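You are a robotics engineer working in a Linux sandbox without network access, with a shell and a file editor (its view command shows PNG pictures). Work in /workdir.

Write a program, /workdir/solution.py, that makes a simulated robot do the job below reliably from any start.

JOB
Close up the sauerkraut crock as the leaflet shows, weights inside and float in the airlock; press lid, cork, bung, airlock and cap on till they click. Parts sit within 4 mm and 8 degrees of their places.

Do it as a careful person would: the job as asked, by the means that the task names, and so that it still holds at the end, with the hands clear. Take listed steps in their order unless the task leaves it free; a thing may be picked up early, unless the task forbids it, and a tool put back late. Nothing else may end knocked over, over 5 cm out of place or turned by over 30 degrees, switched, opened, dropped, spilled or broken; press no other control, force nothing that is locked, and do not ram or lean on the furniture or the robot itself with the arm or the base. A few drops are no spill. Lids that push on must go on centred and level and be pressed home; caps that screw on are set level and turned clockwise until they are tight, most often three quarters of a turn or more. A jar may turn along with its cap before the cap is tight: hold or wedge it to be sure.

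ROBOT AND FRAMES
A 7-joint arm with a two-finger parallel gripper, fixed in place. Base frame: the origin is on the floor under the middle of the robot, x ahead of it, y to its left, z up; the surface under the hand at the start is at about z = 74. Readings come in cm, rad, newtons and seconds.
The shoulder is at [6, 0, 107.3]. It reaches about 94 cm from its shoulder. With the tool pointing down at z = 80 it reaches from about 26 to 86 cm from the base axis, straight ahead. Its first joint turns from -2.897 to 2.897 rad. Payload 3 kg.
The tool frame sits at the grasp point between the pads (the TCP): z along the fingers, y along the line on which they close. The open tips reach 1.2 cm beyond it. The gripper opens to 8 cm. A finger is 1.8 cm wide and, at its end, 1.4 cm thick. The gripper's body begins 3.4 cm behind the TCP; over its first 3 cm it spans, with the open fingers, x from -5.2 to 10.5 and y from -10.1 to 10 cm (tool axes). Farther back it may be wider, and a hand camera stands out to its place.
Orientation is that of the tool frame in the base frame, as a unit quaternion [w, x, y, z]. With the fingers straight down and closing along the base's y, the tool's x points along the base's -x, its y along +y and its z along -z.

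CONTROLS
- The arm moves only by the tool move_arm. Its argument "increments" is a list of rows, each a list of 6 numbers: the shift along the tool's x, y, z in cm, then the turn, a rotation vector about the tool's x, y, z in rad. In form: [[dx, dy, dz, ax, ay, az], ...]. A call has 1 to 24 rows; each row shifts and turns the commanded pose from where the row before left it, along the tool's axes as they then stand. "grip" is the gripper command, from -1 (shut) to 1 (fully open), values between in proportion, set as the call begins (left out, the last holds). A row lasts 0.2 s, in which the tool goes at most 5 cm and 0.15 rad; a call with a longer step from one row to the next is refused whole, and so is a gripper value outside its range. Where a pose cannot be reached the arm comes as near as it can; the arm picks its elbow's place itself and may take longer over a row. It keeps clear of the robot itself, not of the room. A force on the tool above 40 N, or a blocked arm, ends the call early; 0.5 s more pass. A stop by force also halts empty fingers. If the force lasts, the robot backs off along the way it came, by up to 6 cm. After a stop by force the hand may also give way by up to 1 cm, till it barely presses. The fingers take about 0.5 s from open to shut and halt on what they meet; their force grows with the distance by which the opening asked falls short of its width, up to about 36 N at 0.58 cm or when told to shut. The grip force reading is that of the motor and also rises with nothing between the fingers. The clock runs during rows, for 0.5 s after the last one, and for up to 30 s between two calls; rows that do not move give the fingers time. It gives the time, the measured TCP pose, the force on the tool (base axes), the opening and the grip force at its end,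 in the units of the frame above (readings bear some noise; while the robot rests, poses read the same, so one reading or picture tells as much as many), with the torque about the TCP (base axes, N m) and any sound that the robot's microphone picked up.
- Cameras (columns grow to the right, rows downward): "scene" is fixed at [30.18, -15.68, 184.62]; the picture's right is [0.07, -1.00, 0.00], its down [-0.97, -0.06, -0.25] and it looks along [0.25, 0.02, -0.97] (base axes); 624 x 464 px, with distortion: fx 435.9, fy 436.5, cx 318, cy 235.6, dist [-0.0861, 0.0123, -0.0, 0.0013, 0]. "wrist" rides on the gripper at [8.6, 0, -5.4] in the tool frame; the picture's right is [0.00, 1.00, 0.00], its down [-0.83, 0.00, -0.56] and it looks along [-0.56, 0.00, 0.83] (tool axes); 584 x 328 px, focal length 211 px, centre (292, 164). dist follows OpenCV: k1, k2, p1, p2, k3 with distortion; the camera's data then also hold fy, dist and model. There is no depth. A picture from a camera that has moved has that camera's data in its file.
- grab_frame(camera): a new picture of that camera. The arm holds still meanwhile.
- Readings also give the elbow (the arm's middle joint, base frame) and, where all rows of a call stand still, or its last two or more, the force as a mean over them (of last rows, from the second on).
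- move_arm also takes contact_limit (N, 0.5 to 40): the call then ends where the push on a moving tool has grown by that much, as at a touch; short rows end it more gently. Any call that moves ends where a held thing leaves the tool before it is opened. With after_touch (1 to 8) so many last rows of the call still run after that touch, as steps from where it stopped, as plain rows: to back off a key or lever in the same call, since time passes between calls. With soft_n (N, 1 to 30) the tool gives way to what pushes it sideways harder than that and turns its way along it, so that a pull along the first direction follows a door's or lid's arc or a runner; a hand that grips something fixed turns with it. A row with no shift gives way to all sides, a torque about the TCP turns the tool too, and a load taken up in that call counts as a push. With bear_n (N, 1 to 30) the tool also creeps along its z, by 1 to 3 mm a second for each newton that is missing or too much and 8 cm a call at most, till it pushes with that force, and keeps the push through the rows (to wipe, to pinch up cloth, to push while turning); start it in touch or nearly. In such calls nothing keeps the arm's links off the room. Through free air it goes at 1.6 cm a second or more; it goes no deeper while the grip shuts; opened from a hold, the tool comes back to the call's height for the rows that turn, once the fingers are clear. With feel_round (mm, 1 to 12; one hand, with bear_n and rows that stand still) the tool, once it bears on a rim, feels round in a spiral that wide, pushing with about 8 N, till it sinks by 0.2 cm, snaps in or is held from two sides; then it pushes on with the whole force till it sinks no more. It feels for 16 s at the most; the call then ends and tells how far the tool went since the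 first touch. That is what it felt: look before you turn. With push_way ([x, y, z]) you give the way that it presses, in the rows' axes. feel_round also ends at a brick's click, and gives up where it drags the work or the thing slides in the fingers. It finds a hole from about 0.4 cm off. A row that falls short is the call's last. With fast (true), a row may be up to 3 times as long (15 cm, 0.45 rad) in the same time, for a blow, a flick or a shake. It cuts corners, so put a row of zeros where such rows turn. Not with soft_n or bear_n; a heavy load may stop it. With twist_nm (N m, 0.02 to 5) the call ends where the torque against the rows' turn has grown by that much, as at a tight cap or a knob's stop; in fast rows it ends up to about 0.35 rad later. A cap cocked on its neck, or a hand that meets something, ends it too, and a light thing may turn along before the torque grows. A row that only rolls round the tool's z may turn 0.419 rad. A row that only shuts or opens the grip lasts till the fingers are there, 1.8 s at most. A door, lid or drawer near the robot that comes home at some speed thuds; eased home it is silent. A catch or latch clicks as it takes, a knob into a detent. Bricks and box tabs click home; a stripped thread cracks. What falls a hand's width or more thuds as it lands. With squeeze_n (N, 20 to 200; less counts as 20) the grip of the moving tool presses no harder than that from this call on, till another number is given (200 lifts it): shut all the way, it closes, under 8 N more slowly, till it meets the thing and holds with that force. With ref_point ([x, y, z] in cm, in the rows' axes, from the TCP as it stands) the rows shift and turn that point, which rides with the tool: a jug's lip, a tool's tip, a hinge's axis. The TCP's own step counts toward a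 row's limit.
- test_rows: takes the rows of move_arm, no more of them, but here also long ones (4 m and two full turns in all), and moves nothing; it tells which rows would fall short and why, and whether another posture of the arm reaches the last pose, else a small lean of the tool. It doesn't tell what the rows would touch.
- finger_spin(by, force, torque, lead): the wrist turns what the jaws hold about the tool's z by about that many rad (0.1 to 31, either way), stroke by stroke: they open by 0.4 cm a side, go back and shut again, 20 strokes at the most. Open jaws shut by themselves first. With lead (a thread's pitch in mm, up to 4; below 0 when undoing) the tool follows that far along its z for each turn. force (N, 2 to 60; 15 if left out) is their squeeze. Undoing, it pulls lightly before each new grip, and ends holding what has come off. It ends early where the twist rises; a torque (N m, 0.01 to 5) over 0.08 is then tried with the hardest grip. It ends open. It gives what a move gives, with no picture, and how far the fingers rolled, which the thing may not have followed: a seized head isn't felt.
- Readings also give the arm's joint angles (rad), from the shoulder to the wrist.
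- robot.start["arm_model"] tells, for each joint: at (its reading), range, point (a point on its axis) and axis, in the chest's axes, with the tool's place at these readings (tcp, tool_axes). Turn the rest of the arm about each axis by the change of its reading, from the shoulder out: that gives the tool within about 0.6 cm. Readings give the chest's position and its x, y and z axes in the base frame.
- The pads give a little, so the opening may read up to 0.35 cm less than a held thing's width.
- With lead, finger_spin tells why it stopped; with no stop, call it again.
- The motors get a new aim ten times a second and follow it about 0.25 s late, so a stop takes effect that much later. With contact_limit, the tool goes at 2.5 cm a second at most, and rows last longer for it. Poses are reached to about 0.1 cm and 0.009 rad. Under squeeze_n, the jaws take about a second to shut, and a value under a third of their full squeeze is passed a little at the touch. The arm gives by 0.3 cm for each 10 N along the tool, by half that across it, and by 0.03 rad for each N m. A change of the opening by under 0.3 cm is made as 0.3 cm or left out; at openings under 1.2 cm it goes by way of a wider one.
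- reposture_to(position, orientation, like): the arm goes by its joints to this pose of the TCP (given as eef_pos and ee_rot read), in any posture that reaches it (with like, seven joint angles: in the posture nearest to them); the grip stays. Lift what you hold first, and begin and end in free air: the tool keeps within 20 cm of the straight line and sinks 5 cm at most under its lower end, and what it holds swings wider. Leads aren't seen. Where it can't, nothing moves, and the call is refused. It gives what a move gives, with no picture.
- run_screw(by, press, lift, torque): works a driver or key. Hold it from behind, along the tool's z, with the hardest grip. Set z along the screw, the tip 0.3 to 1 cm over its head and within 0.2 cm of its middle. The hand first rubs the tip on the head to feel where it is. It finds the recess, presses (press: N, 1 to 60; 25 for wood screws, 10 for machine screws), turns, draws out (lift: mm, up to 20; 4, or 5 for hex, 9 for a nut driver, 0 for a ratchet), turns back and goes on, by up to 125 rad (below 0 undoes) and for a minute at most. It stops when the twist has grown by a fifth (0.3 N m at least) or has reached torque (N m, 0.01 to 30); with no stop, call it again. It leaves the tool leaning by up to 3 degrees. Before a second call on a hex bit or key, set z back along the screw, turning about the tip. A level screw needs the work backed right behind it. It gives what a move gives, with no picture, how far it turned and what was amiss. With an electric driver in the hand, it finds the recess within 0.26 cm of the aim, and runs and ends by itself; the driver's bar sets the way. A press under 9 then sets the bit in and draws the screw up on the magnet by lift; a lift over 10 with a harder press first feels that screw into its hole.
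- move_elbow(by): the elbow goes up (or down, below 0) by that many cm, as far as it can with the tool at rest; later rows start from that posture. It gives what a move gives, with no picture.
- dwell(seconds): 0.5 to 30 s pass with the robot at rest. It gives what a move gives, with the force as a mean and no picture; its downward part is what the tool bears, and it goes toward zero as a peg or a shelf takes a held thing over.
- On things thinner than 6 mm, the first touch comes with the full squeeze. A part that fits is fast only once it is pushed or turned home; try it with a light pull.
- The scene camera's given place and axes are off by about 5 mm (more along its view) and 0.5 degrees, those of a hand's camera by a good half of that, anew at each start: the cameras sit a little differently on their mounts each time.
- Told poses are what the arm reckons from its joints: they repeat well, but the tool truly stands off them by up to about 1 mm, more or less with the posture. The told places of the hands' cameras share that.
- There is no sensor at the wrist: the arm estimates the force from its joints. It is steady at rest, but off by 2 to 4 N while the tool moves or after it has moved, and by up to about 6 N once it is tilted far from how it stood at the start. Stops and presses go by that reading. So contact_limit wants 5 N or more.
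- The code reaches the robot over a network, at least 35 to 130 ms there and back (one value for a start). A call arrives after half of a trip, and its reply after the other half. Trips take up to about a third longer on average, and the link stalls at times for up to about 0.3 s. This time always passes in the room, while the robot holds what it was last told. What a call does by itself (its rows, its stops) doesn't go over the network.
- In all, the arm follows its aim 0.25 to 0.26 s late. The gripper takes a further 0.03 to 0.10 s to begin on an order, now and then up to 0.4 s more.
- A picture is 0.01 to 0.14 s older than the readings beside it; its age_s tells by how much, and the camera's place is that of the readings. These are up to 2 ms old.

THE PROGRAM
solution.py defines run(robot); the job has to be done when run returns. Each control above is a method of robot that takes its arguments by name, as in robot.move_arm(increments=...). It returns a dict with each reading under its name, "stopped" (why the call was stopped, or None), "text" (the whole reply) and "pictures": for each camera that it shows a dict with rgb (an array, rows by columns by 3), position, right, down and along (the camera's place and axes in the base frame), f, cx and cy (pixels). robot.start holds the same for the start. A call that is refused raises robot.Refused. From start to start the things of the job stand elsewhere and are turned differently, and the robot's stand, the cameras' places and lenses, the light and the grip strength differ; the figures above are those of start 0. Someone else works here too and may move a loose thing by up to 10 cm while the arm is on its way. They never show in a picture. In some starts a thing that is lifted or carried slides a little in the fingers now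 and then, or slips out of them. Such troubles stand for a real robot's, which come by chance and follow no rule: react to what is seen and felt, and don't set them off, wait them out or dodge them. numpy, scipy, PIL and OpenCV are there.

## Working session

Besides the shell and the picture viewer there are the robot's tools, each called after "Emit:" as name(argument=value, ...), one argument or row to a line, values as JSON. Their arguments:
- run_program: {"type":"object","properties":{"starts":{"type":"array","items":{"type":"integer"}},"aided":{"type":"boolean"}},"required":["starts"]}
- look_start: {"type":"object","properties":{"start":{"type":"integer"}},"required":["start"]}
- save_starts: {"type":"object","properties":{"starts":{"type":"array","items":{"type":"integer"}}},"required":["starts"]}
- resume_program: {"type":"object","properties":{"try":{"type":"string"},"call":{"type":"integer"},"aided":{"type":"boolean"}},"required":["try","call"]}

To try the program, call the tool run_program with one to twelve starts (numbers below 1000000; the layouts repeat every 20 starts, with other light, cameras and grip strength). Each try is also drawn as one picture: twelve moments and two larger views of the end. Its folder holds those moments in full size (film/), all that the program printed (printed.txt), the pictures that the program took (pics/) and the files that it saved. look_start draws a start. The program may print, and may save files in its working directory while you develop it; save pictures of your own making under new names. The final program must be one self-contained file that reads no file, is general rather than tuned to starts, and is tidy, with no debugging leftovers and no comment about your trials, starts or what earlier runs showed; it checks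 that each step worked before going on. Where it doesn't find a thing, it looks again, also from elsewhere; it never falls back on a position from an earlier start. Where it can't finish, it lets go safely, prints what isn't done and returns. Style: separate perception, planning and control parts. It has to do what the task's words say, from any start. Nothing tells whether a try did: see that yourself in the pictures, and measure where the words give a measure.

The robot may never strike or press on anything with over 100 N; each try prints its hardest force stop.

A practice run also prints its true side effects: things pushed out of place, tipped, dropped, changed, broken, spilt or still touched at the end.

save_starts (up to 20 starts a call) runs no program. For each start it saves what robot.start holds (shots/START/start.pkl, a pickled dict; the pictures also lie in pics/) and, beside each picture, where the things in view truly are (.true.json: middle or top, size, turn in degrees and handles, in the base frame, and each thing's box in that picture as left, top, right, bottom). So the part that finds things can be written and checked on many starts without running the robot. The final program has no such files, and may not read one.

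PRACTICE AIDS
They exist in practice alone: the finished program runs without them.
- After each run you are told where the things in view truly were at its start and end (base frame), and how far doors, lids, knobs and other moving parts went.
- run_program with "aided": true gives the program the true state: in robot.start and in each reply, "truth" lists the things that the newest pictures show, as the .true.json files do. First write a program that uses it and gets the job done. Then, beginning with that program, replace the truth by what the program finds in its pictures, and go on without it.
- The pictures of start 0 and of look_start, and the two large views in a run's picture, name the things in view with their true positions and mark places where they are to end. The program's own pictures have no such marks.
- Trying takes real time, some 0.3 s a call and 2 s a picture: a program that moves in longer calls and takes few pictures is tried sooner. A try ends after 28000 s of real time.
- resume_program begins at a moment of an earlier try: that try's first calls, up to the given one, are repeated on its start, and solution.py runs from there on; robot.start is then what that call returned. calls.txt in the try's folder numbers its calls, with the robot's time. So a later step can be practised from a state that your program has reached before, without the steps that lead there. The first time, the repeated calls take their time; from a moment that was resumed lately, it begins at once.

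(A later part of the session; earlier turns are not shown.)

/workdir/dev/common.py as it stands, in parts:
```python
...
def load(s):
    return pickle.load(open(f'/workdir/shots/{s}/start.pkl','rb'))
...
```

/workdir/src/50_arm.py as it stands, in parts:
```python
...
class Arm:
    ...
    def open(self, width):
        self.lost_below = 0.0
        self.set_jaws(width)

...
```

```bash
cd /workdir/dev; cat > chk.py <<'EOF'
"""Per run: last true offset of each part from its place (mm: lateral/vertical, tilt), snaps, pecks."""
import sys,glob,pickle,re,os
import numpy as np
N={'cabbage plate':('pl',82.5,0),'crock weight':('w',82.5,3.12),'crock lid':('lid',87.0,0),'cork':('ck',88.4,4.9),'rubber bung':('bg',88.8,0),'airlock':('al',92.5,0),'airlock float':('fl',94.1,0),'airlock cap':('cp',96.3,0)}
for p in sys.argv[1:]:
  for path in sorted(glob.glob(f'/workdir/runs/{p}*'),key=lambda s:(s[:17],int(s.split('start')[-1]))):
    if not os.path.exists(path+'/log.pkl'): continue
    L=pickle.load(open(path+'/log.pkl','rb')); tr=open(path+'/trace.txt').read(); last={}; crock=None
    for d in L['pics']:
        for t in d['truth']:
            if t['name']=='sauerkraut crock': crock=np.array(t['centre'])
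        ws=[]
        for t in d['truth']:
            if t['name'] in N and crock is not None:
                k,z,r=N[t['name']]; c=np.array(t['centre']); e=(np.hypot(*(c-crock)[:2])-r,c[2]-z,t['tilt'],t['yaw'])
                if k=='w':
                    if abs(e[1])<1: ws.append(e)
                else: last[k]=e
        if len(ws)==2: last['w1'],last['w2']=ws
    bad=[k for k,e in last.items() if abs(e[0])>.35 or abs(e[1])>.25 or e[2]>4]
    s=' '.join(f'{k}{10*e[0]:.0f}'+(f'/{10*e[1]:.0f}' if abs(e[1])>.05 else '')+(f't{e[2]}' if e[2]>1 else '') for k,e in sorted(last.items()))
    dy=((last['w1'][3]-last['w2'][3])%360-180) if 'w1' in last else None
    pk={}
    for m in re.finditer(r'> feel_for_hole ([a-z ]+)\n(.*?)(?=> send_home|< insert|> line_up|!!)',tr,re.S): pk.setdefault(m[1].split()[-1][:2],[]).append(m[2].count('note_touch'))
    print(path[14:].replace('_start',' s'),'BAD' if bad else 'ok',bad or '',s,'dyaw',dy,'snaps',tr.count('heard: snap'),'pecks',' '.join(k+','.join(map(str,v)) for k,v in pk.items() if v!=[1]*len(v)),'thumb',tr.count('> thumb_press'),'park',tr.count('> park'))
EOF
python chk.py 025; cd ..; grep -n "picks airlock" runs/025_start1/trace.txt | head -8; dev/tr 025_start11 | grep -B12 "missed it" | head -14 | cut -c1-150;  dev/tr 025_start8 | grep -B6 "missed it" | head -8 | cut -c1-150
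```

```text
025 s0 ok  al0 bg0 ck1 cp0 fl1 lid0 pl0 w11 w2-2 dyaw 0.0 snaps 5 pecks co6 thumb 1 park 0
025 s1 BAD ['fl', 'al', 'cp'] al213/-167t90 bg0 ck-0 cp466/-217 fl327/-186 lid0 pl1 w1-0 w20 dyaw 0.0 snaps 3 pecks  thumb 1 park 10
025 s4 ok  al0 bg0 ck0 cp0 fl2 lid0 pl1 w11 w2-2 dyaw 0.0 snaps 5 pecks co2 thumb 1 park 2
025 s6 ok  al0 bg0 ck0 cp0 fl2 lid0 pl1 w1-0 w2-1 dyaw 0.0 snaps 5 pecks co3 thumb 1 park 0
025 s7 ok  al0 bg0 ck-1 cp0 fl0 lid0 pl1 w1-1 w2-1 dyaw 0.0 snaps 5 pecks co3 thumb 1 park 0
025 s8 ok  al0 bg0 ck0 cp0 fl3 lid0 pl0 w1-0 w2-1 dyaw -1.0 snaps 5 pecks  thumb 1 park 0
025 s9 ok  al0 bg0 ck0 cp0 fl3 lid0 pl0 w11 w21 dyaw 0.0 snaps 5 pecks ai2 thumb 1 park 0
025 s10 ok  al0 bg0 ck0 cp0 fl0 lid0 pl1 w1-1 w21 dyaw 0.0 snaps 5 pecks ai3 thumb 1 park 1
025 s11 BAD ['fl', 'bg', 'al', 'cp'] al500/-167t90 bg506/-136t87 ck-0 cp336/-217 fl135/-186 lid0 pl1 w1-1 w2-0 dyaw 0.0 snaps 2 pecks  thumb 1 park 10
025 s12 ok  al0 bg0 ck0 cp0 fl1 lid0 pl1 w11 w2-0 dyaw 0.0 snaps 5 pecks co3 ai3 thumb 1 park 2
211: 140  204.8 < picks airlock (6s) [6.35 6.38 6.39]
212: 140  204.8 < picks airlock (13s) [8.91 8.95 9.37]
269: 173  269.6 < picks airlock (10s) []
270: 173  269.6 < picks airlock (10s) []
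349: 225  366.9 < picks airlock (11s) []
350: 225  366.9 < picks airlock (10s) []
422: 267  447.2     < picks airlock (10s) []
437: 271  460.7     < picks airlock (10s) []
59 < insert plate None left 0.05
59 > let_go plate
62 > secure plate
62 > inspect plate
65 < locate crock True err [0.09 0.07 -0.05] tilt 0.0/0 yaw -0/4.0 sup [0.73] n [475]
65 < locate_on_seat plate True err [0.02 0.09 -0.06] tilt 0.6/0 yaw 30/-14.0 off [0.05 0.02 -0.01] sup [0.75] n [239]
65 < secure plate True 
65 > fit first weight
69 < locate first weight True err [0.14 -0.03 0. ] tilt 0.0/0 yaw 43/43.0 sup [0.34] n [194]
69 < direct_pick first weight 0.9 [0. 90.]
69 > take first weight
75 < locate first weight True err [0.07 0.01 0. ] tilt 0.0/0 yaw 43/43.0 sup [0.3 0.55] n [194, 401]
80 !! Setback the fingers missed it
80 !! Setback the fingers missed it
112 < secure first weight True 
112 > fit second weight
115 < locate second weight True err [0.13 0.02 0. ] tilt 0.0/0 yaw -15/-14.0 sup [0.37] n [192]
115 < direct_pick second weight 1.0 [0. 90.]
115 > take second weight
120 < locate second weight True err [0.08 -0.05 0. ] tilt 0.0/0 yaw -15/-14.0 sup [0.36 0.56] n [194, 402]
125 !! Setback the fingers missed it
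125 !! Setback the fingers missed it
```

```bash
cd /workdir; sed -n '8,88p' src/40_kin.py; dev/tr 025_start11 | grep -A8 "left the tool" | cut -c1-150 | head -12; dev/tr 025_start11 80 90 | grep locate | cut -c1-120; for r in 025_start4 025_start8 025_start9; do dev/tr $r | grep -A8 "left the tool" | grep -v "!!\|> \|search" | cut -c1-150; done
```

```text
    K = np.cross(np.eye(3), axis)
    return np.eye(3) + np.sin(angles)[:, None, None] * K + (1 - np.cos(angles))[:, None, None] * (K @ K)


class Kinematics:
    """Forward and inverse kinematics, for many postures at a time."""

    def __init__(self, start):
        model = start["arm_model"]
        chest = pose(start["chest position"], np.array(start["chest axes"]).T)
        self.home = np.array(model["at"])
        self.low, self.high = np.array(model["range"]).T
        self.points = apply(chest, model["point"])
        self.axes = unit(np.array(model["axis"]) @ chest[:3, :3].T)
        self.tool = chest @ pose(model["tcp"], Rotation.from_matrix(np.array(model["tool_axes"]).T).as_matrix())
        self.shoulder = self.points[0]

    def forward(self, q):
        """Tool poses, and a point on and the direction of each joint's axis."""
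        R, t = np.tile(np.eye(3), (len(q), 1, 1)), np.zeros((len(q), 3))
        points, axes = [], []
        for j in range(7):
            points.append(R @ self.points[j] + t)
            axes.append(R @ self.axes[j])
            R = R @ turns(self.axes[j], q[:, j] - self.home[j])
            t = points[-1] - R @ self.points[j]
        T = np.tile(np.eye(4), (len(q), 1, 1))
        T[:, :3, :3], T[:, :3, 3] = R, t
        return T @ self.tool, np.stack(points, 1), np.stack(axes, 1)

    def balls(self, q):
        """The middles of the balls of FOREARM and WRIST for each posture."""
        tools, points, axes = self.forward(q)
        forearm = points[:, 4, None] + FOREARM[:, :1] * axes[:, 4, None] + FOREARM[:, 1:2] * axes[:, 5, None]
        wrist = tools[:, None, :3, 3] + WRIST[:, :1] * tools[:, None, :3, 2] + WRIST[:, 1:2] * tools[:, None, :3, 1]
        return np.concatenate([forearm, wrist], axis=1)

    def seeds(self, poses):
        """Rough elbow-up postures for the poses."""
        wrist = poses[:, :3, 3] - 21 * poses[:, :3, 2] - self.shoulder
        q, out = np.zeros((len(poses), 7)), norm(wrist[:, :2], axis=1)
        q[:, 0] = np.arctan2(wrist[:, 1], wrist[:, 0])
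        q[:, 1], q[:, 3] = np.interp(out, (30, 78), (-0.3, 1.1)), np.interp(out, (30, 78), (2.7, 0.9))
        straight, _, axes = self.forward(q)
        frame = np.stack([np.cross(axes[:, 5], axes[:, 4]), axes[:, 5], axes[:, 4]], axis=2)
        left = frame.transpose(0, 2, 1) @ poses[:, :3, :3] @ straight[:, :3, :3].transpose(0, 2, 1) @ frame
        q[:, 4] = np.arctan2(left[:, 1, 2], left[:, 0, 2] + 0.3)
        q[:, 5] = np.arccos(np.clip(left[:, 2, 2], -1, 1))
        middle = (self.low[6] + self.high[6]) / 2
        both = np.arctan2(left[:, 1, 0] - left[:, 0, 1], left[:, 0, 0] + left[:, 1, 1])
        q[:, 6] = middle + wrap(both - q[:, 4] - middle)
        return np.clip(q, self.low + 0.1, self.high - 0.1)

    def inverse(self, poses, q=None, rounds=36):
        """Postures for the poses, with the elbow up and away from the limits, and their strain, which is
        infinite for those that don't arrive."""
        poses = np.asarray(poses)
        q = self.seeds(poses) if q is None else np.array(np.broadcast_to(q, (len(poses), 7)))
        for k in range(rounds + 1):
            T, points, axes = self.forward(q)
            turn = Rotation.from_matrix(poses[:, :3, :3] @ T[:, :3, :3].transpose(0, 2, 1)).as_rotvec()
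            error = np.c_[(poses[:, :3, 3] - T[:, :3, 3]) / 30, turn]
            if k == rounds:
                return q, np.where(norm(error, axis=1) < 2e-3, self.strain(q), np.inf)
            J = np.concatenate([np.cross(axes, T[:, None, :3, 3] - points) / 30, axes], axis=2)
            solver = J @ np.linalg.inv(J.transpose(0, 2, 1) @ J + 2e-3 * np.eye(6))
            wish = np.maximum(self.low + 0.4 - q, 0) - np.maximum(q - self.high + 0.4, 0)
            wish[:, 2] -= 0.5 * q[:, 2]
            wish *= 0.6 * (k < rounds - 12)
            step = wish + np.einsum("nij,nj->ni", solver, error - np.einsum("nij,ni->nj", J, wish))
            step *= np.minimum(1, 0.3 / (np.abs(step).max(axis=1, keepdims=True) + 1e-9))
            q = np.clip(q + step, self.low + 0.06, self.high - 0.06)

    def strain(self, q):
        """How awkward postures are: near a limit, with a straight elbow or wrist, or the elbow aside."""
        room = np.minimum(q - self.low, self.high - q)
        return (np.sum((np.maximum(0.45 - room, 0) / 0.3) ** 2, axis=-1)
                + (np.maximum(0.95 - q[..., 3], 0) / 0.25) ** 2 + 0.5 * q[..., 2] ** 2
                + (np.maximum(0.35 - np.abs(q[..., 5]), 0) / 0.25) ** 2)


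287 . move 6 p [63.89 49.24 92.03] F [0. -2. 0.] w 2.04 STOP in row 5: the held thing left the tool; the ['heard: thud']
287 !! Setback it slipped out of the fingers
287 !! Setback it slipped out of the fingers
287 !! Setback it slipped out of the fingers
287 > recover bung
288 > seek bung
291 < search 
 bung err [0.11 -0.02 0. ] tilt 86.0/87 yaw 148/63.0
292 > fit bung
85 < locate first weight False err [6.17 -0.89 0. ] tilt 0.0/0 yaw 43/43.0 sup [-0.05] n [194]
88 < locate first weight False err [6.17 -0.89 0. ] tilt 0.0/0 yaw 43/43.0 sup [-0.02] n [312]
46 . move 5 p [53.73 -17.45 81.88] F [0. -1. -1.] w 0.0 STOP in row 4: the held thing left the tool; the 
 plate err [0.02 -0. 0. ] tilt 0.0/0 yaw 0/-120.0
--
345 . move 5 p [46.96 28.71 81.41] F [1. -0. -1.] w 3.19 STOP in row 5: the held thing left the tool; the 
 airlock err [0.06 -0.05 0. ] tilt 90.0/90 yaw -132/137.0
74 . move 5 p [48.74 -15.43 82.43] F [2. 1. -1.] w 0.0 STOP in row 5: the held thing left the tool; the 
 first weight err [0.12 -0.05 0. ] tilt 0.0/0 yaw 95/95.0
--
224 . repo 0 p [57.42 20.15 92.39] F [3. -1. 0.] w 1.5 STOP thing left the tool; the commanded pose is ['heard: thud']
 cork err [-0.08 -0.09 0.03] tilt 85.0/85 yaw 83/12.0
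36 . move 5 p [52.86 -28.99 82.59] F [1. -1. -1.] w 0.0 STOP in row 5: the held thing left the tool; the 
 plate err [0. -0.04 0. ] tilt 0.0/0 yaw 0/-100.0
```

```bash
cd /workdir; wc -l src/*.py; cat src/00_head.py src/10_shapes.py src/15_parts.py src/17_hand.py
```

```text
  112 src/00_head.py
  155 src/10_shapes.py
  160 src/15_parts.py
   41 src/17_hand.py
  158 src/20_view.py
  104 src/25_fit.py
  160 src/30_find.py
  128 src/35_scene.py
   88 src/40_kin.py
  107 src/42_grasps.py
  245 src/45_plan.py
   32 src/47_hole.py
  106 src/50_arm.py
  373 src/60_job.py
 1969 total
"""Close a sauerkraut crock: plate, two weights, lid, cork, bung, airlock, float, cap.

Sections: geometry, part models, perception, planning, control, job.
Lengths are in cm, angles in rad; a pose is a 4 x 4 matrix in the base frame.
"""
import collections
import contextlib
import copy
import functools
import itertools

import cv2
import numpy as np
from scipy import ndimage
from scipy.spatial import cKDTree
from scipy.spatial.transform import Rotation

# ======================================================================================
# Geometry
# ======================================================================================

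X, Y, Z = np.eye(3)
DEG = np.pi / 180
norm = np.linalg.norm


def unit(v):
    v = np.asarray(v, float)
    return v / (norm(v, axis=-1, keepdims=True) + 1e-12)


def rot(v):
    return cv2.Rodrigues(np.array(v, float))[0]


def rotvec(R):
    return Rotation.from_matrix(R).as_rotvec()


def pose(p=(0, 0, 0), R=None):
    T = np.eye(4)
    T[:3, 3] = p
    if R is not None:
        T[:3, :3] = R
    return T


def inv(T):
    return pose(-T[:3, :3].T @ T[:3, 3], T[:3, :3].T)


def apply(T, points):
    return np.asarray(points, float) @ T[:3, :3].T + T[:3, 3]


def shifted(T, by):
    return pose(T[:3, 3] + by, T[:3, :3])


def between(A, B, share):
    """The pose that lies the given share of the way from A to B."""
    turn = rotvec(A[:3, :3].T @ B[:3, :3])
    return pose(A[:3, 3] + share * (B[:3, 3] - A[:3, 3]), A[:3, :3] @ rot(share * turn))


def apart(A, B):
    """Distance and angle between two poses."""
    return norm(A[:3, 3] - B[:3, 3]), norm(rotvec(A[:3, :3].T @ B[:3, :3]))


def heading(v):
    return float(np.arctan2(v[1], v[0]))


def level(angle):
    """The horizontal unit vector with that heading."""
    return np.array([np.cos(angle), np.sin(angle), 0.0])


def wrap(angle):
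    return (angle + np.pi) % (2 * np.pi) - np.pi


def angle_between(a, b):
    return float(np.arccos(np.clip(unit(a) @ unit(b), -1, 1)))


def turn_onto(a, b):
    """The smallest rotation that takes direction a to direction b."""
    return rot(unit(np.cross(a, b)) * angle_between(a, b))


def tool_axes(yaw, pitch=0.0, roll=0.0):
    """Fingers down with the camera behind them along the heading yaw; pitch swings them forward."""
    return rot(yaw * Z) @ rot(-pitch * Y) @ rot(roll * X) @ np.diag([-1.0, 1.0, -1.0])


def box_corners(xs, ys, zs):
    return np.array(list(itertools.product(xs, ys, zs)), float)


def displacement(change, axes, pivot):
    """The motion that shifts along the axes and turns about the pivot by six numbers."""
    R = rot(axes @ change[3:])
    return pose(pivot + axes @ change[:3] - R @ pivot, R)


def grid(*ranges):
    """Offsets from (half width, step) for x, y and z."""
    return box_corners(*(step * np.arange(-round(half / step), round(half / step) + 1) for half, step in ranges))


# ======================================================================================
# Part models
# ======================================================================================


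class Section:
    """A polygon with a fast inside test; a thin skin counts as outside."""

    CELL = 0.02

    def __init__(self, polygon):
        polygon = np.asarray(polygon, float)
        self.low = polygon.min(0) - 5 * self.CELL
        cells = np.round((polygon - self.low) / self.CELL).astype(np.int32)
        grid = np.zeros(cells.max(0)[::-1] + 6, np.uint8)
        self.grid = cv2.erode(cv2.fillPoly(grid, [cells], 1), np.ones((5, 5), np.uint8)) > 0

    def contains(self, a, b):
        i = np.clip((a - self.low[0]) / self.CELL + 0.5, 0, self.grid.shape[1] - 1).astype(int)
        j = np.clip((b - self.low[1]) / self.CELL + 0.5, 0, self.grid.shape[0] - 1).astype(int)
        return self.grid[j, i]


def line_points(a, b, step):
    """Evenly spread points between a and b, and the line's direction at each."""
    a, b = np.asarray(a, float), np.asarray(b, float)
    count = max(1, int(round(norm(b - a) / step)))
    points = a + (np.arange(count)[:, None] + 0.5) / count * (b - a)
    return points, np.tile(unit(b - a), (count, 1))


def ring_points(radius, height, step):
    angles = np.linspace(0, 2 * np.pi, max(12, int(2 * np.pi * radius / step)), endpoint=False)
    out = np.c_[np.cos(angles), np.sin(angles), 0 * angles]
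    return radius * out + height * Z, np.cross(Z, out)


def joined(pairs):
    pairs = list(pairs) or [(np.zeros((0, 3)), np.zeros((0, 3)))]
    return np.vstack([p[0] for p in pairs]), np.vstack([p[1] for p in pairs])


class Lathe:
    """A solid of revolution. profile runs from the axis over the outside and back to the axis, as
    (radius, height); rims are the circles and sides the stretches that show as edges."""

    def __init__(self, profile, rims, sides=(), at=(0.0, 0.0)):
        self.profile, self.rims, self.sides = np.array(profile, float), rims, sides
        self.at = np.array([at[0], at[1], 0.0])
        self.section = Section(np.vstack([self.profile, self.profile[::-1] * [-1, 1]]))

    def contains(self, p):
        return self.section.contains(np.hypot(p[..., 0] - self.at[0], p[..., 1] - self.at[1]), p[..., 2])

    def edges(self, eye, step):
        eye = eye - self.at
        found = [ring_points(r, z, step) for r, z in self.rims]
        for (r0, z0), (r1, z1) in self.sides:
            cosine = (r0 + (r1 - r0) * (eye[2] - z0) / (z1 - z0)) / (np.hypot(eye[0], eye[1]) + 1e-9)
            if abs(cosine) < 0.98:
                for sign in (-1, 1):
                    out = level(heading(eye) + sign * np.arccos(cosine))
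                    found.append(line_points(r0 * out + z0 * Z, r1 * out + z1 * Z, step))
        points, tangents = joined(found)
        return points + self.at, tangents

    def surface(self, step):
        places = [p for a, b in zip(self.profile, self.profile[1:]) for p in line_points(a, b, step)[0]]
        return np.vstack([ring_points(r, z, step)[0] for r, z in places + list(self.profile)]) + self.at


class Prism:
    """An upright prism. corners are the polygon's points whose upright edges are sharp."""

    def __init__(self, polygon, low, high, corners=(), foot=True):
        self.polygon, self.low, self.high = np.array(polygon, float), low, high
        self.corners, self.foot = corners, foot
        self.section = Section(self.polygon)

    def contains(self, p):
        inside = self.section.contains(p[..., 0], p[..., 1])
        return inside & (p[..., 2] > self.low - 0.01) & (p[..., 2] < self.high - 0.04)

    def border(self, height, step):
        loop = np.c_[self.polygon, np.full(len(self.polygon), height)]
        points, tangents = joined(line_points(a, b, 0.05) for a, b in zip(loop, np.roll(loop, -1, 0)))
        every = max(1, int(step / 0.05))
        return points[every // 2::every], tangents[every // 2::every]

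    def edges(self, eye, step):
        found = [self.border(self.high, step)] + ([self.border(self.low, step)] if self.foot else [])
        found += [line_points((*self.polygon[i], self.low), (*self.polygon[i], self.high), step)
                  for i in self.corners]
        return joined(found)

    def surface(self, step):
        heights = np.linspace(self.low, self.high, 2 + int((self.high - self.low) / step))
        low, high = self.polygon.min(0), self.polygon.max(0)
        top = box_corners(np.arange(low[0] + step / 2, high[0], step),
                          np.arange(low[1] + step / 2, high[1], step), [self.high])
        top = top[self.section.contains(top[:, 0], top[:, 1])]
        return np.vstack([self.border(z, step)[0] for z in heights] + [top])


class Shape:
    """A union of solids in a part's own frame: z is up when it is fitted, the origin at its foot."""

    def __init__(self, *solids, step=0.6):
        self.solids = solids
        self.points = np.vstack([s.surface(step) for s in solids])
        self.height = self.points[:, 2].max()
        self.middle = (self.points.min(0) + self.points.max(0)) / 2
        self.reach = norm(self.points - self.middle, axis=1).max()

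    def contains(self, p):
        return np.any([s.contains(p) for s in self.solids], axis=0)

    def hides(self, points, eye):
        """Which of the points lie behind this shape as seen from eye (all in the shape's frame)."""
        way = unit(eye - points)
        nearest = np.sum((self.middle - points) * way, axis=1)
        chord = self.reach ** 2 - np.sum((points + nearest[:, None] * way - self.middle) ** 2, axis=1)
        first, last = (np.maximum(nearest + side * np.sqrt(np.maximum(chord, 0)), 0) for side in (-1, 1))
        hidden = last > first
        steps = first[hidden, None] + (last - first)[hidden, None] * np.linspace(0.08, 1, 48) ** 2
        hidden[hidden] = self.contains(points[hidden, None] + steps[..., None] * way[hidden, None]).any(axis=1)
        return hidden

    def edges(self, eye, step):
        points, tangents = joined(s.edges(eye, step) for s in self.solids)
        seen = ~self.hides(points, eye)
        return points[seen], tangents[seen]


def rectangle(x0, x1, y0, y1):
    return [(x0, y0), (x1, y0), (x1, y1), (x0, y1)]


def half_disc(radius, notch, gap):
    """The outline of a weight: the part of a ring with y above gap."""
    arcs = [np.linspace(np.arcsin(gap / r), np.pi - np.arcsin(gap / r), n) for r, n in ((radius, 40), (notch, 10))]
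    return [radius * level(a)[:2] for a in arcs[0]] + [notch * level(a)[:2] for a in arcs[1][::-1]]


def plug(foot, top, height, bore=0.0):
    """A tapered plug, narrow end down."""
    profile = [(bore, 0), (foot, 0), (top, height), (bore, height)]
    rims = [(foot, 0), (top, height)] + ([(bore, height)] if bore else [])
    return Lathe(profile, rims, [((foot, 0), (top, height))])


def collar(radius, bore, low, high, floor, at=(0.0, 0.0)):
    profile = [(0, floor - 0.2), (radius, floor - 0.2), (radius, high), (bore, high), (bore, floor), (0, floor)]
    return Lathe(profile, [(radius, high), (bore, high)], [((radius, low), (radius, high))], at)

CORK_HOLE = (4.9, 0.0)

SHAPES = {
    "crock": Shape(Lathe([(0, 0), (7.2, 0), (7.35, 12), (6.4, 12), (6.4, 6.5), (0, 6.5)],
                         rims=[(7.2, 0), (7.35, 12), (6.4, 12), (6.4, 6.5)], sides=[((7.2, 0), (7.35, 12))])),
    "plate": Shape(Lathe([(0, 0), (6.1, 0), (6.1, 0.6), (0.9, 0.6), (0.9, 4.2), (0, 4.2)],
                         rims=[(6.1, 0), (6.1, 0.6), (0.9, 4.2)], sides=[((0.9, 0.6), (0.9, 4.2))])),
    "weight": Shape(Prism(half_disc(6.0, 1.2, 0.25), 0, 1.6, corners=(0, 39, 40, 49)),
                    Prism(rectangle(-0.6, 0.6, 1.7, 4.9), 1.6, 3.2, corners=range(4), foot=False)),
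    "lid": Shape(Lathe([(0, 0), (6.3, 0), (6.3, 0.8), (7.6, 0.8), (7.6, 1.6), (0, 1.6)],
                       rims=[(7.6, 0.8), (7.6, 1.6)]),
                 collar(2.2, 1.22, 1.6, 3.6, 1.6), collar(1.4, 0.89, 1.6, 2.8, 1.6, CORK_HOLE)),
    "cork": Shape(Lathe([(0, 0), (0.72, 0), (0.82, 0.3), (1.0, 2.68), (0, 2.68)],
                        rims=[(0.72, 0), (1.0, 2.68)], sides=[((0.82, 0.3), (1.03, 2.55))])),
    "bung": Shape(plug(1.1, 1.3, 2.9, bore=0.5)),
    "airlock": Shape(Lathe([(0, 0), (0.45, 0), (0.45, 2.8), (1.8, 3.05), (1.8, 8), (1.55, 8), (1.55, 4), (0, 4)],
                           rims=[(0.45, 0), (1.8, 3.05), (1.8, 8)],
                           sides=[((0.45, 0), (0.45, 2.8)), ((1.8, 3.05), (1.8, 8))])),
    "float": Shape(plug(1.1, 1.1, 3.0)),
    "cap": Shape(plug(2.15, 2.15, 1.3)),
    "stand": Shape(Prism(rectangle(-3.5, 3.5, -3.5, 3.5), 0, 2.6, corners=range(4))),
    "camera": Shape(Lathe([(0, -8), (8, -8), (8, 8), (0, 8)], rims=[]), step=2.0),
    "leaflet": Shape(Prism([(-9.65, 0), (9.65, 0), (5.45, 26.5)], -21, 21, corners=(0, 2)), step=1.0),
}

# The cups that are open at the foot: their inner and outer radius.
MOUTHS = {"cap": (1.87, 2.15), "float": (0.78, 1.1)}

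# Each part's colour against the table's: brightness, red over green, green over blue (logarithms).
TINTS = {"crock": (0.2, -0.33, -0.08), "plate": (0.67, -0.33, -0.29), "weight": (-0.45, 0.1, -0.05),
         "lid": (0.5, -0.19, -0.08), "cork": (0.2, -0.05, 0.01), "bung": (-0.4, 0.67, -0.04),
         "airlock": (0.35, -0.38, -0.3), "float": (0.72, -0.33, -0.29), "cap": (-0.15, 0.97, -0.24),
         "stand": (-0.45, 0.03, -0.12)}


def lying(kind, slope, height):
    """A round part on its side, its top toward x and its middle at that height over the origin."""
    R = rot((np.pi / 2 - slope) * Y)
    return pose(height * Z - R @ SHAPES[kind].middle, R)


def standing(kind):
    return pose(-SHAPES[kind].middle * [1, 1, 0])


def on_head(kind):
    return pose(SHAPES[kind].height * Z, rot(np.pi * Y))


# The ways in which each kind can rest on a table at height 0, the usual one first.
LYING = {"cork": lying("cork", 5 * DEG, 0.93), "bung": lying("bung", 4 * DEG, 1.2), "float": lying("float", 0, 1.1),
         "airlock": lying("airlock", 0, 1.8), "cap": lying("cap", 0, 2.15)}
RESTS = {kind: [standing(kind)] for kind in SHAPES}
RESTS["leaflet"] = [pose(R=rot(np.pi / 2 * X))]
RESTS.update({kind: [LYING[kind], standing(kind), on_head(kind)] for kind in ("cork", "airlock")})
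RESTS.update({kind: [standing(kind), LYING[kind], on_head(kind)] for kind in ("bung", "float", "cap")})
ROUND = {"crock", "plate", "cork", "bung", "airlock", "float", "cap"}


class Thing:
    """A part of some kind at a pose."""

    def __init__(self, kind, at, shape=None):
        self.kind, self.shape, self.pose = kind, shape or SHAPES[kind], at
        self.middle = apply(at, self.shape.middle)

    def moved(self, motion):
        return Thing(self.kind, motion @ self.pose, self.shape)

    def turned(self, angle, axis=Z):
        return self.moved(displacement(np.r_[0, 0, 0, angle * axis], np.eye(3), self.middle))

    def end_for_end(self):
        return self.turned(np.pi, Z if self.lies else X)

    @property
    def points(self):
        return apply(self.pose, self.shape.points)

    def samples(self, count):
        return apply(self.pose, self.shape.points[::max(1, len(self.shape.points) // count)])

    @property
    def lies(self):
        return abs(self.pose[2, 2]) < 0.5

    @property
    def is_upturned(self):
        return self.pose[2, 2] <= -0.5

    @property
    def has_heading(self):
        return self.kind not in ROUND or self.lies

    def at_rest(self, height):
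        """The thing as it would most nearly rest on a surface at that height."""
        rest = min(RESTS[self.kind], key=lambda each: abs(each[2, 2] - self.pose[2, 2]))
        way = 2 if abs(rest[2, 2]) < 0.5 else 0
        turn = rot((heading(self.pose[:3, way]) - heading(rest[:3, way])) * Z)
        return Thing(self.kind, pose((*self.middle[:2], height), turn) @ rest)

    def hides(self, points, eye):
        back = inv(self.pose)
        return self.shape.hides(apply(back, points), apply(back, eye))

    def edges(self, eye, step):
        points, tangents = self.shape.edges(apply(inv(self.pose), eye), step)
        return apply(self.pose, points), tangents @ self.pose[:3, :3].T


class Assembly:
    """Things that act as one shape. Only the firm ones lend it their edges."""

    def __init__(self, firm, loose):
        self.firm, self.members = firm, firm + loose
        self.points = np.vstack([member.points for member in self.members])
        self.middle, self.height = firm[-1].middle * Z, self.points[:, 2].max()
        self.reach = max(member.shape.reach for member in firm)

    def hides(self, points, eye):
        return np.any([member.hides(points, eye) for member in self.members], axis=0)

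    def edges(self, eye, step):
        points, tangents = joined(member.edges(eye, step) for member in self.firm)
        seen = ~self.hides(points, eye)
        return points[seen], tangents[seen]


# The leaflet's steps in their order, with each part's place in the crock's frame.
SEATS = {"plate": pose(6.4 * Z), "first weight": pose(6.9 * Z), "second weight": pose(6.9 * Z, rot(np.pi * Z)),
         "lid": pose(11.2 * Z), "cork": pose((*CORK_HOLE, 13.05)), "bung": pose(13.35 * Z),
         "airlock": pose(14.5 * Z), "float": pose(18.6 * Z), "cap": pose(21.65 * Z)}
# The height of the rim that each kind has to pass; the float falls the rest of its way from the airlock's.
RIMS = {"plate": 12.0, "weight": 12.0, "lid": 12.0, "cork": 14.0, "bung": 14.8, "airlock": 16.25, "float": 22.5,
        "cap": 22.5}
FALLS = {"float": 2.1}
CLICKS = {"lid", "cork", "bung", "airlock", "cap"}
SMALL = {"cork", "bung", "airlock", "float", "cap"}
SETS_HEADING = {"first weight", "lid"}


def kind_of(name):
    return name.split()[-1]


def entry_depth(name):
    """How far a part's foot goes down past its rim before it is let go."""
    return RIMS[kind_of(name)] - SEATS[name][2, 3] - FALLS.get(name, 0.0)


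def crock_with(names, at):
    """The crock at that pose with the named parts fitted."""
    parts = {name: Thing(kind_of(name), SEATS[name]) for name in names}
    crock = Thing("crock", np.eye(4))
    if "lid" in parts:
        return Thing("closed crock", at, Assembly([parts[name] for name in names if name in CLICKS], [crock]))
    if list(parts)[-1] == "first weight":
        return Thing("half-weighted crock", at, Assembly([parts["first weight"], crock], [parts["plate"]]))
    return Thing("crock", at, Assembly([crock], list(parts.values())))


FINGER_BOXES = 6

# The arm as balls: how far along the link, how far to its side, and the radius.
FOREARM = np.array([(-37, 0, 7), (-30, 0, 6.2), (-23, 0, 6), (-17, 3.5, 5.2), (-11, 7, 4.8), (-5.5, 8, 4.8),
                    (0, 8, 5.2), (0, 3.5, 5.1), (0, -1, 5.0)])
WRIST = np.array([(-22, 0, 5), (-17, 0, 5), (-13, 6, 4), (-13, -6, 4)])
BALL_RADII = np.r_[FOREARM[:, 2], WRIST[:, 2]]


@functools.lru_cache(maxsize=64)
def hand_boxes(opening):
    """The hand as boxes in the tool frame: (low corner, high corner), fingers first."""
    half = opening / 2
    finger = [((-0.9, half, -0.9), (0.9, half + 1.45, 1.28)),
              ((-1.0, half + 0.7, -2.2), (1.0, half + 2.1, -0.9)),
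              ((-1.1, half + 0.2, -3.4), (1.1, half + 2.7, -2.2))]
    other = [((a[0], -b[1], a[2]), (b[0], -a[1], b[2])) for a, b in finger]
    body = [((-2.1, -10.1, -6.0), (2.1, 10.1, -3.4)), ((-2.6, -10.4, -15.5), (2.6, 10.4, -6.0)),
            ((-3.2, -6.0, -10.3), (3.2, 6.0, -5.0)), ((-4.4, -4.4, -15.5), (4.4, 4.4, -10.3)),
            ((-5.3, -2.0, -10.3), (0.0, 2.0, -4.6))]
    camera = [((7.0, -1.9, -8.8), (9.8, 1.9, -4.9)), ((2.0, -1.9, -9.8), (11.0, 1.9, -6.3))]
    return np.array(finger + other + body + camera)


@functools.lru_cache(maxsize=64)
def hand_corners(opening):
    return np.array([box_corners(*box.T) for box in hand_boxes(opening)])


# Sharp edges of a finger that the hand's camera sees, with y counted from the pad's face.
FINGER_EDGES = np.array([[(0.87, 0.2, 0.957), (0.87, 0.8, 0.957)], [(0.87, 1.08, 0.98), (0.87, 1.3, 0.98)],
                         [(0.896, 0.927, 0.8), (0.896, 0.935, -0.4)], [(0.886, 1.434, 0.8), (0.886, 1.443, -0.4)],
                         [(0.65, 0.798, -0.6), (-0.65, 0.793, -0.6)], [(-0.87, 0.2, -0.555), (-0.87, 0.7, -0.555)],
                         [(0.963, 1.634, -0.771), (0.963, 2.46, -2.052)]])


def finger_edges(opening):
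    return joined(line_points(*((ends + opening / 2 * Y) * [1, side, 1]), 0.1)
                  for ends in FINGER_EDGES for side in (1, -1))
```

```bash
cd /workdir; cat src/20_view.py src/25_fit.py
```

```text
# ======================================================================================
# Perception: pictures and edge fits
# ======================================================================================

OPPONENTS = np.array([[1 / 3, 1.3, 0], [1 / 3, -1.3, 0.9], [1 / 3, 0, -0.9]], np.float32)
BLACK_LEVEL = 15.0
FAINTEST_EDGE = 0.02


def sample(image, pixels):
    """The image's values at pixels (any shape ending in 2), interpolated."""
    flat = pixels.reshape(-1, 2).astype(np.float32)
    padded = np.resize(flat, (len(flat) // 512 + 1, 512, 2))
    values = cv2.remap(image, padded, None, cv2.INTER_LINEAR, borderMode=cv2.BORDER_REPLICATE)
    return values.reshape(-1, *image.shape[2:])[:len(flat)].reshape(pixels.shape[:-1] + image.shape[2:])


class Camera:
    """The hand's camera: its lens, and its pose in the tool frame."""

    def __init__(self, picture, tool):
        self.focal, self.centre = picture["f"], np.array([picture["cx"], picture["cy"]]) - 0.5
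        self.size = np.array(picture["rgb"].shape[1::-1])
        axes = Rotation.from_matrix(np.array([picture[axis] for axis in ("right", "down", "along")]).T)
        self.mount = inv(tool) @ pose(picture["position"], axes.as_matrix())


class Sight:
    """What the camera can see with the hand at some pose and opening."""

    def __init__(self, camera, tool, opening):
        self.camera, self.tool, self.opening = camera, tool, opening

    @property
    def pose(self):
        return self.tool @ self.camera.mount

    @property
    def eye(self):
        return self.pose[:3, 3]

    def pixel_size(self, point):
        return norm(point - self.eye) / self.camera.focal

    def project(self, points):
        local = apply(inv(self.pose), points)
        return self.camera.focal * local[..., :2] / np.maximum(local[..., 2:], 0.1) + self.camera.centre

    def frames(self, pixels):
        return np.all((pixels > 3) & (pixels < self.camera.size - 4), axis=-1)

    def shows(self, points, others):
        """Which points lie in the picture, behind neither a finger nor one of the other things."""
        eye = self.camera.mount[:3, 3]
        way = apply(inv(self.tool), points) - eye
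        shown = self.frames(self.project(points))
        for box in hand_boxes(self.opening)[:FINGER_BOXES]:
            ends = (box + [[-0.1], [0.1]] - eye) / (way[..., None, :] + 1e-9)
            enter, leave = ends.min(axis=-2).max(axis=-1), ends.max(axis=-2).min(axis=-1)
            shown &= (enter > leave) | (enter > 1) | (leave < 0)
        for other in others:
            shown[shown] = ~other.hides(points[shown], self.eye)
        return shown

    def share_shown(self, thing, others):
        return self.shows(thing.samples(60), others).mean()


class View(Sight):
    """A picture, with the pose and the opening of the hand that took it."""

    def __init__(self, camera, tool, opening, rgb):
        super().__init__(camera, tool, opening)
        self.rgb = cv2.GaussianBlur(np.asarray(rgb, np.float32), (0, 0), 0.7) + BLACK_LEVEL
        self.colour = np.log(self.rgb) @ OPPONENTS
        self.grain = self.edge_directions()

    def edge_directions(self):
        """For each pixel the edge's normal as cosine and sine of twice its angle, times its strength."""
        smooth = cv2.GaussianBlur(self.colour, (0, 0), 0.6)
        dx, dy = (cv2.Sobel(smooth, -1, *order, scale=1 / 8) for order in ((1, 0), (0, 1)))
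        xx, yy, xy = (dx * dx).sum(2), (dy * dy).sum(2), (dx * dy).sum(2)
        return np.dstack([xx - yy, 2 * xy]) / (xx + yy + 0.04 ** 2)[..., None]

    def past_fingers(self):
        """A mask of the pixels that no finger covers."""
        mask = np.ones(self.rgb.shape[:2], np.float32)
        for box in hand_boxes(self.opening)[:FINGER_BOXES]:
            corners = self.project(apply(self.tool, box_corners(*(box + [[-0.15], [0.15]]).T)))
            cv2.fillConvexPoly(mask, cv2.convexHull(np.round(corners).astype(np.int32)), 0)
        return mask

    def normals(self, points, tangents):
        """Pixels of edge points, and the edge's normal in the picture at each."""
        pixels = self.project(points)
        along = unit(self.project(points + 0.01 * tangents) - pixels)
        return pixels, np.stack([-along[:, 1], along[:, 0]], axis=1)

    def agreement(self, points, tangents, offsets):
        """For each offset, how well the shifted edge points lie along edges of the picture, summed."""
        nx, ny = self.normals(points, tangents)[1].T
        found = sample(self.grain, self.project(points + offsets[:, None]))
        return found[..., 0] @ (nx * nx - ny * ny) + found[..., 1] @ (2 * nx * ny)

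    def nearest_edges(self, pixels, normals, reach):
        """How far along each normal the likeliest edge lies, and its contrast."""
        steps = np.arange(-reach - 1, reach + 1.01, 0.5)
        line = pixels[:, None] + steps[:, None] * normals[:, None]
        beside = normals[:, None, ::-1] * [1, -1]
        profile = sum(sample(self.rgb, line + side * beside) for side in (-1, 0, 1))
        change = (profile[:, 2:] - profile[:, :-2]) / profile.mean(axis=1, keepdims=True)
        slope, steps = norm(change @ OPPONENTS, axis=2), steps[2:-2]
        before, here, after = slope[:, :-2], slope[:, 1:-1], slope[:, 2:]
        peaks = here * ((here >= after) & (here > before))
        best = np.arange(len(peaks)), (np.sqrt(peaks) * np.exp(-(steps / reach) ** 2)).argmax(axis=1)
        fine = (before - after)[best] / ((before + after - 2 * here)[best] - 1e-9)
        return steps[best[1]] + np.clip(fine / 4, -0.25, 0.25), peaks[best]

    def edge_terms(self, points, tangents, reach, axes, pivot):
        """For edge points: the way to the edges seen, its weight, and how a shift along the axes, a turn
        about the pivot and a swelling would move the points toward them."""
        pixels, normals = self.normals(points, tangents)
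        gaps, contrast = self.nearest_edges(pixels, normals, reach)
        local = apply(inv(self.pose), points)
        pull = np.c_[normals, -np.sum(normals * local[:, :2], axis=1) / local[:, 2]] / local[:, 2:]
        pull = self.camera.focal * pull @ self.pose[:3, :3].T
        weights = np.clip(contrast / FAINTEST_EDGE - 0.7, 0, 3) / 3
        swelling = np.sum(pull * (points - pivot), axis=1)
        return gaps, weights, np.c_[pull @ axes, np.cross(points - pivot, pull) @ axes, swelling]


def robust_step(terms, tolerance, spread, so_far, size_doubt=0.0):
    """The change of six pose numbers that closes the gaps, against their prior spread. The thing may
    look larger or smaller than its model by about the share size_doubt."""
    gaps, weights, slopes = (np.concatenate(part) for part in zip(*terms))
    slopes, step = slopes * np.r_[spread, size_doubt], np.zeros(7)
    strayed = np.r_[so_far / np.maximum(spread, 1e-9), 0]
    for _ in range(6):
        trust = weights / (1 + ((gaps - slopes @ step) / tolerance) ** 2)
        step = np.linalg.solve((slopes.T * trust) @ slopes + np.eye(7), (slopes.T * trust) @ gaps - strayed)
    return step[:6] * spread


def calibrate(camera, views):
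    """Corrects the camera's place on the hand by where the views show the fingers."""
    edges = [(apply(v.tool, p), t @ v.tool[:3, :3].T) for v in views for p, t in [finger_edges(v.opening)]]
    offsets = grid((1.2, 0.1), (0.9, 0.1), (1.2, 0.1))
    fits = sum(v.agreement(p[::2], t[::2], offsets @ v.tool[:3, :3].T) for v, (p, t) in zip(views[:3], edges))
    told, change = camera.mount, np.r_[offsets[fits.argmax()], 0, 0, 0]
    spread = np.array([0.4, 0.4, 0.4, 0.005, 0.005, 0.005])
    for reach in (4, 3, 2, 2, 0):
        camera.mount = inv(displacement(change, np.eye(3), np.zeros(3))) @ told
        if reach:
            terms = [v.edge_terms(p, t, reach, v.tool[:3, :3], v.tool[:3, 3]) for v, (p, t) in zip(views, edges)]
            change += robust_step(terms, reach / 3, spread, change)



# How far a pose may be off: shifts along and turns about three axes.
ON_TABLE = np.array([2.0, 2.0, 0.0, 0.0, 0.0, 0.5])
UNMOVED = np.array([0.15, 0.15, 0.05, 0.0, 0.0, 0.01])
IN_HAND = np.array([0.08, 0.04, 0.12, 0.004, 0.015, 0.008])
ON_SEAT = np.array([0.3, 0.3, 0.1, 0.02, 0.02, 0.1])
# Bevels make small parts look larger or smaller than their models, by about this share.
SIZE_DOUBT = {"weight": 0.02, "cork": 0.06, "bung": 0.04, "float": 0.04, "cap": 0.03, "airlock": 0.02}
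OPEN_SHADE = 0.1  # a cup's open end is darker inside than this


def seen_edges(thing, view, others, spacing=2.5):
    """Points, about spacing pixels apart, on those edges of the thing that the view can show."""
    points, tangents = thing.edges(view.eye, spacing * view.pixel_size(thing.middle))
    shown = view.shows(points, others)
    return points[shown], tangents[shown]


def clearest(thing, views, others, most):
    """The views that show most of the thing, nearest first."""
    shares = np.array([view.share_shown(thing, others) for view in views])
    merit = shares ** 2 / np.array([view.pixel_size(thing.middle) for view in views])
    return [views[i] for i in np.argsort(-merit)[:most] if shares[i] > 0.3]


def scan(thing, views, others, shift, turn, axes=np.eye(3)):
    """The thing where its edges fit best, shifted along the first two axes by up to shift and turned
    about the third by up to turn."""
    step = 1.6 * min(view.pixel_size(thing.middle) for view in views)
    offsets = grid((shift, step), (shift, step), (0, 1)) @ axes.T
    best, best_fit = thing, -1.0
    for angle in grid((turn, min(0.2, 3 * step / thing.shape.reach)), (0, 1), (0, 1))[:, 0]:
        turned = thing.turned(angle, axes[:, 2])
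        edges = [seen_edges(turned, view, others, 3.5) for view in views]
        fits = sum((v.agreement(p, t, offsets) for v, (p, t) in zip(views, edges) if len(p)), np.zeros(len(offsets)))
        fits /= sum(len(p) for p, _ in edges) + 10
        if fits.max() > best_fit:
            best, best_fit = turned.moved(pose(offsets[fits.argmax()])), fits.max()
    return best


def refine(thing, views, others, spread=ON_TABLE, axes=np.eye(3), prior=None, reaches=(3, 2, 2)):
    """The thing drawn onto the edges in the views; spread is how far it may lie from prior."""
    prior = prior or thing
    for reach in reaches:
        edges = [(view, *seen_edges(thing, view, others)) for view in views]
        terms = [view.edge_terms(p, t, reach, axes, thing.middle) for view, p, t in edges if len(p)]
        if terms:
            turn = rotvec(thing.pose[:3, :3] @ prior.pose[:3, :3].T)
            so_far = np.r_[(thing.middle - prior.middle) @ axes, turn @ axes] * (spread > 0)
            step = robust_step(terms, reach / 3, spread, so_far, SIZE_DOUBT.get(thing.kind, 0.002))
            thing = thing.moved(displacement(step, axes, thing.middle))
    return thing


def support(thing, views, others):
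    """How well the views bear out the thing's edges, from about 0 to 1."""
    edges = [seen_edges(thing, view, others) for view in views]
    total = sum(v.agreement(p, t, np.zeros((1, 3)))[0] for v, (p, t) in zip(views, edges) if len(p))
    return total / (sum(len(p) for p, _ in edges) + 10)



def likelier(kept, moved, views, others):
    """The moved thing if the views clearly favour it, else the kept one."""
    count = sum(len(seen_edges(kept, view, others)[0]) for view in views)
    margin = 0.05 + 4 / (count + 10)
    return moved if support(moved, views, others) > support(kept, views, others) + margin else kept


def mouth_shade(thing, view, others, height):
    """How much darker a cup's end face at that height is inside its wall than on it; None if it isn't seen."""
    bore, radius = MOUTHS[thing.kind]
    centre, outward = apply(thing.pose, height * Z), thing.pose[:3, 2] * (1 if height else -1)
    wall, inside = (apply(thing.pose, ring_points(r, height, r / 5)[0]) for r in ((bore + radius) / 2, bore - 0.25))
    shown = view.shows(wall, others)
    if unit(view.eye - centre) @ outward < 0.35 or view.pixel_size(centre) > 0.16 or shown.mean() < 0.7:
        return None
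    wall, inside = (np.log(sample(view.rgb, view.project(ring[shown]))[:, 0]) for ring in (wall, inside))
    return np.percentile(wall - inside, 70)


def right_way_round(thing, views, others):
    """A cup as it is or end for end, as the newest view of one of its ends has it."""
    for view, height in itertools.product(reversed(views), (0.0, thing.shape.height)):
        shade = mouth_shade(thing, view, others, height)
        if shade is not None:
            return thing if (shade > OPEN_SHADE) == (height == 0) else thing.end_for_end()
    return thing


def match(thing, views, others, shift, turn):
    """A thing that rests about there, fitted to the views, and its support. Small parts are tried both
    ways round."""
    found = refine(scan(thing, views, others, shift, turn * thing.has_heading), views, others)
    if thing.kind in MOUTHS:
        found = right_way_round(found, views, others)
    elif thing.kind in SMALL and thing.lies:
        other = refine(scan(found.end_for_end(), views, others, 0.3, 0.3), views, others)
        found = max(found, other, key=lambda each: support(each, views, others))
    elif thing.kind in SMALL:
        other = refine(scan(thing.end_for_end(), views, others, shift, 0), views, others)
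        found = likelier(found, other, views, others)
    return found, support(found, views, others)
```

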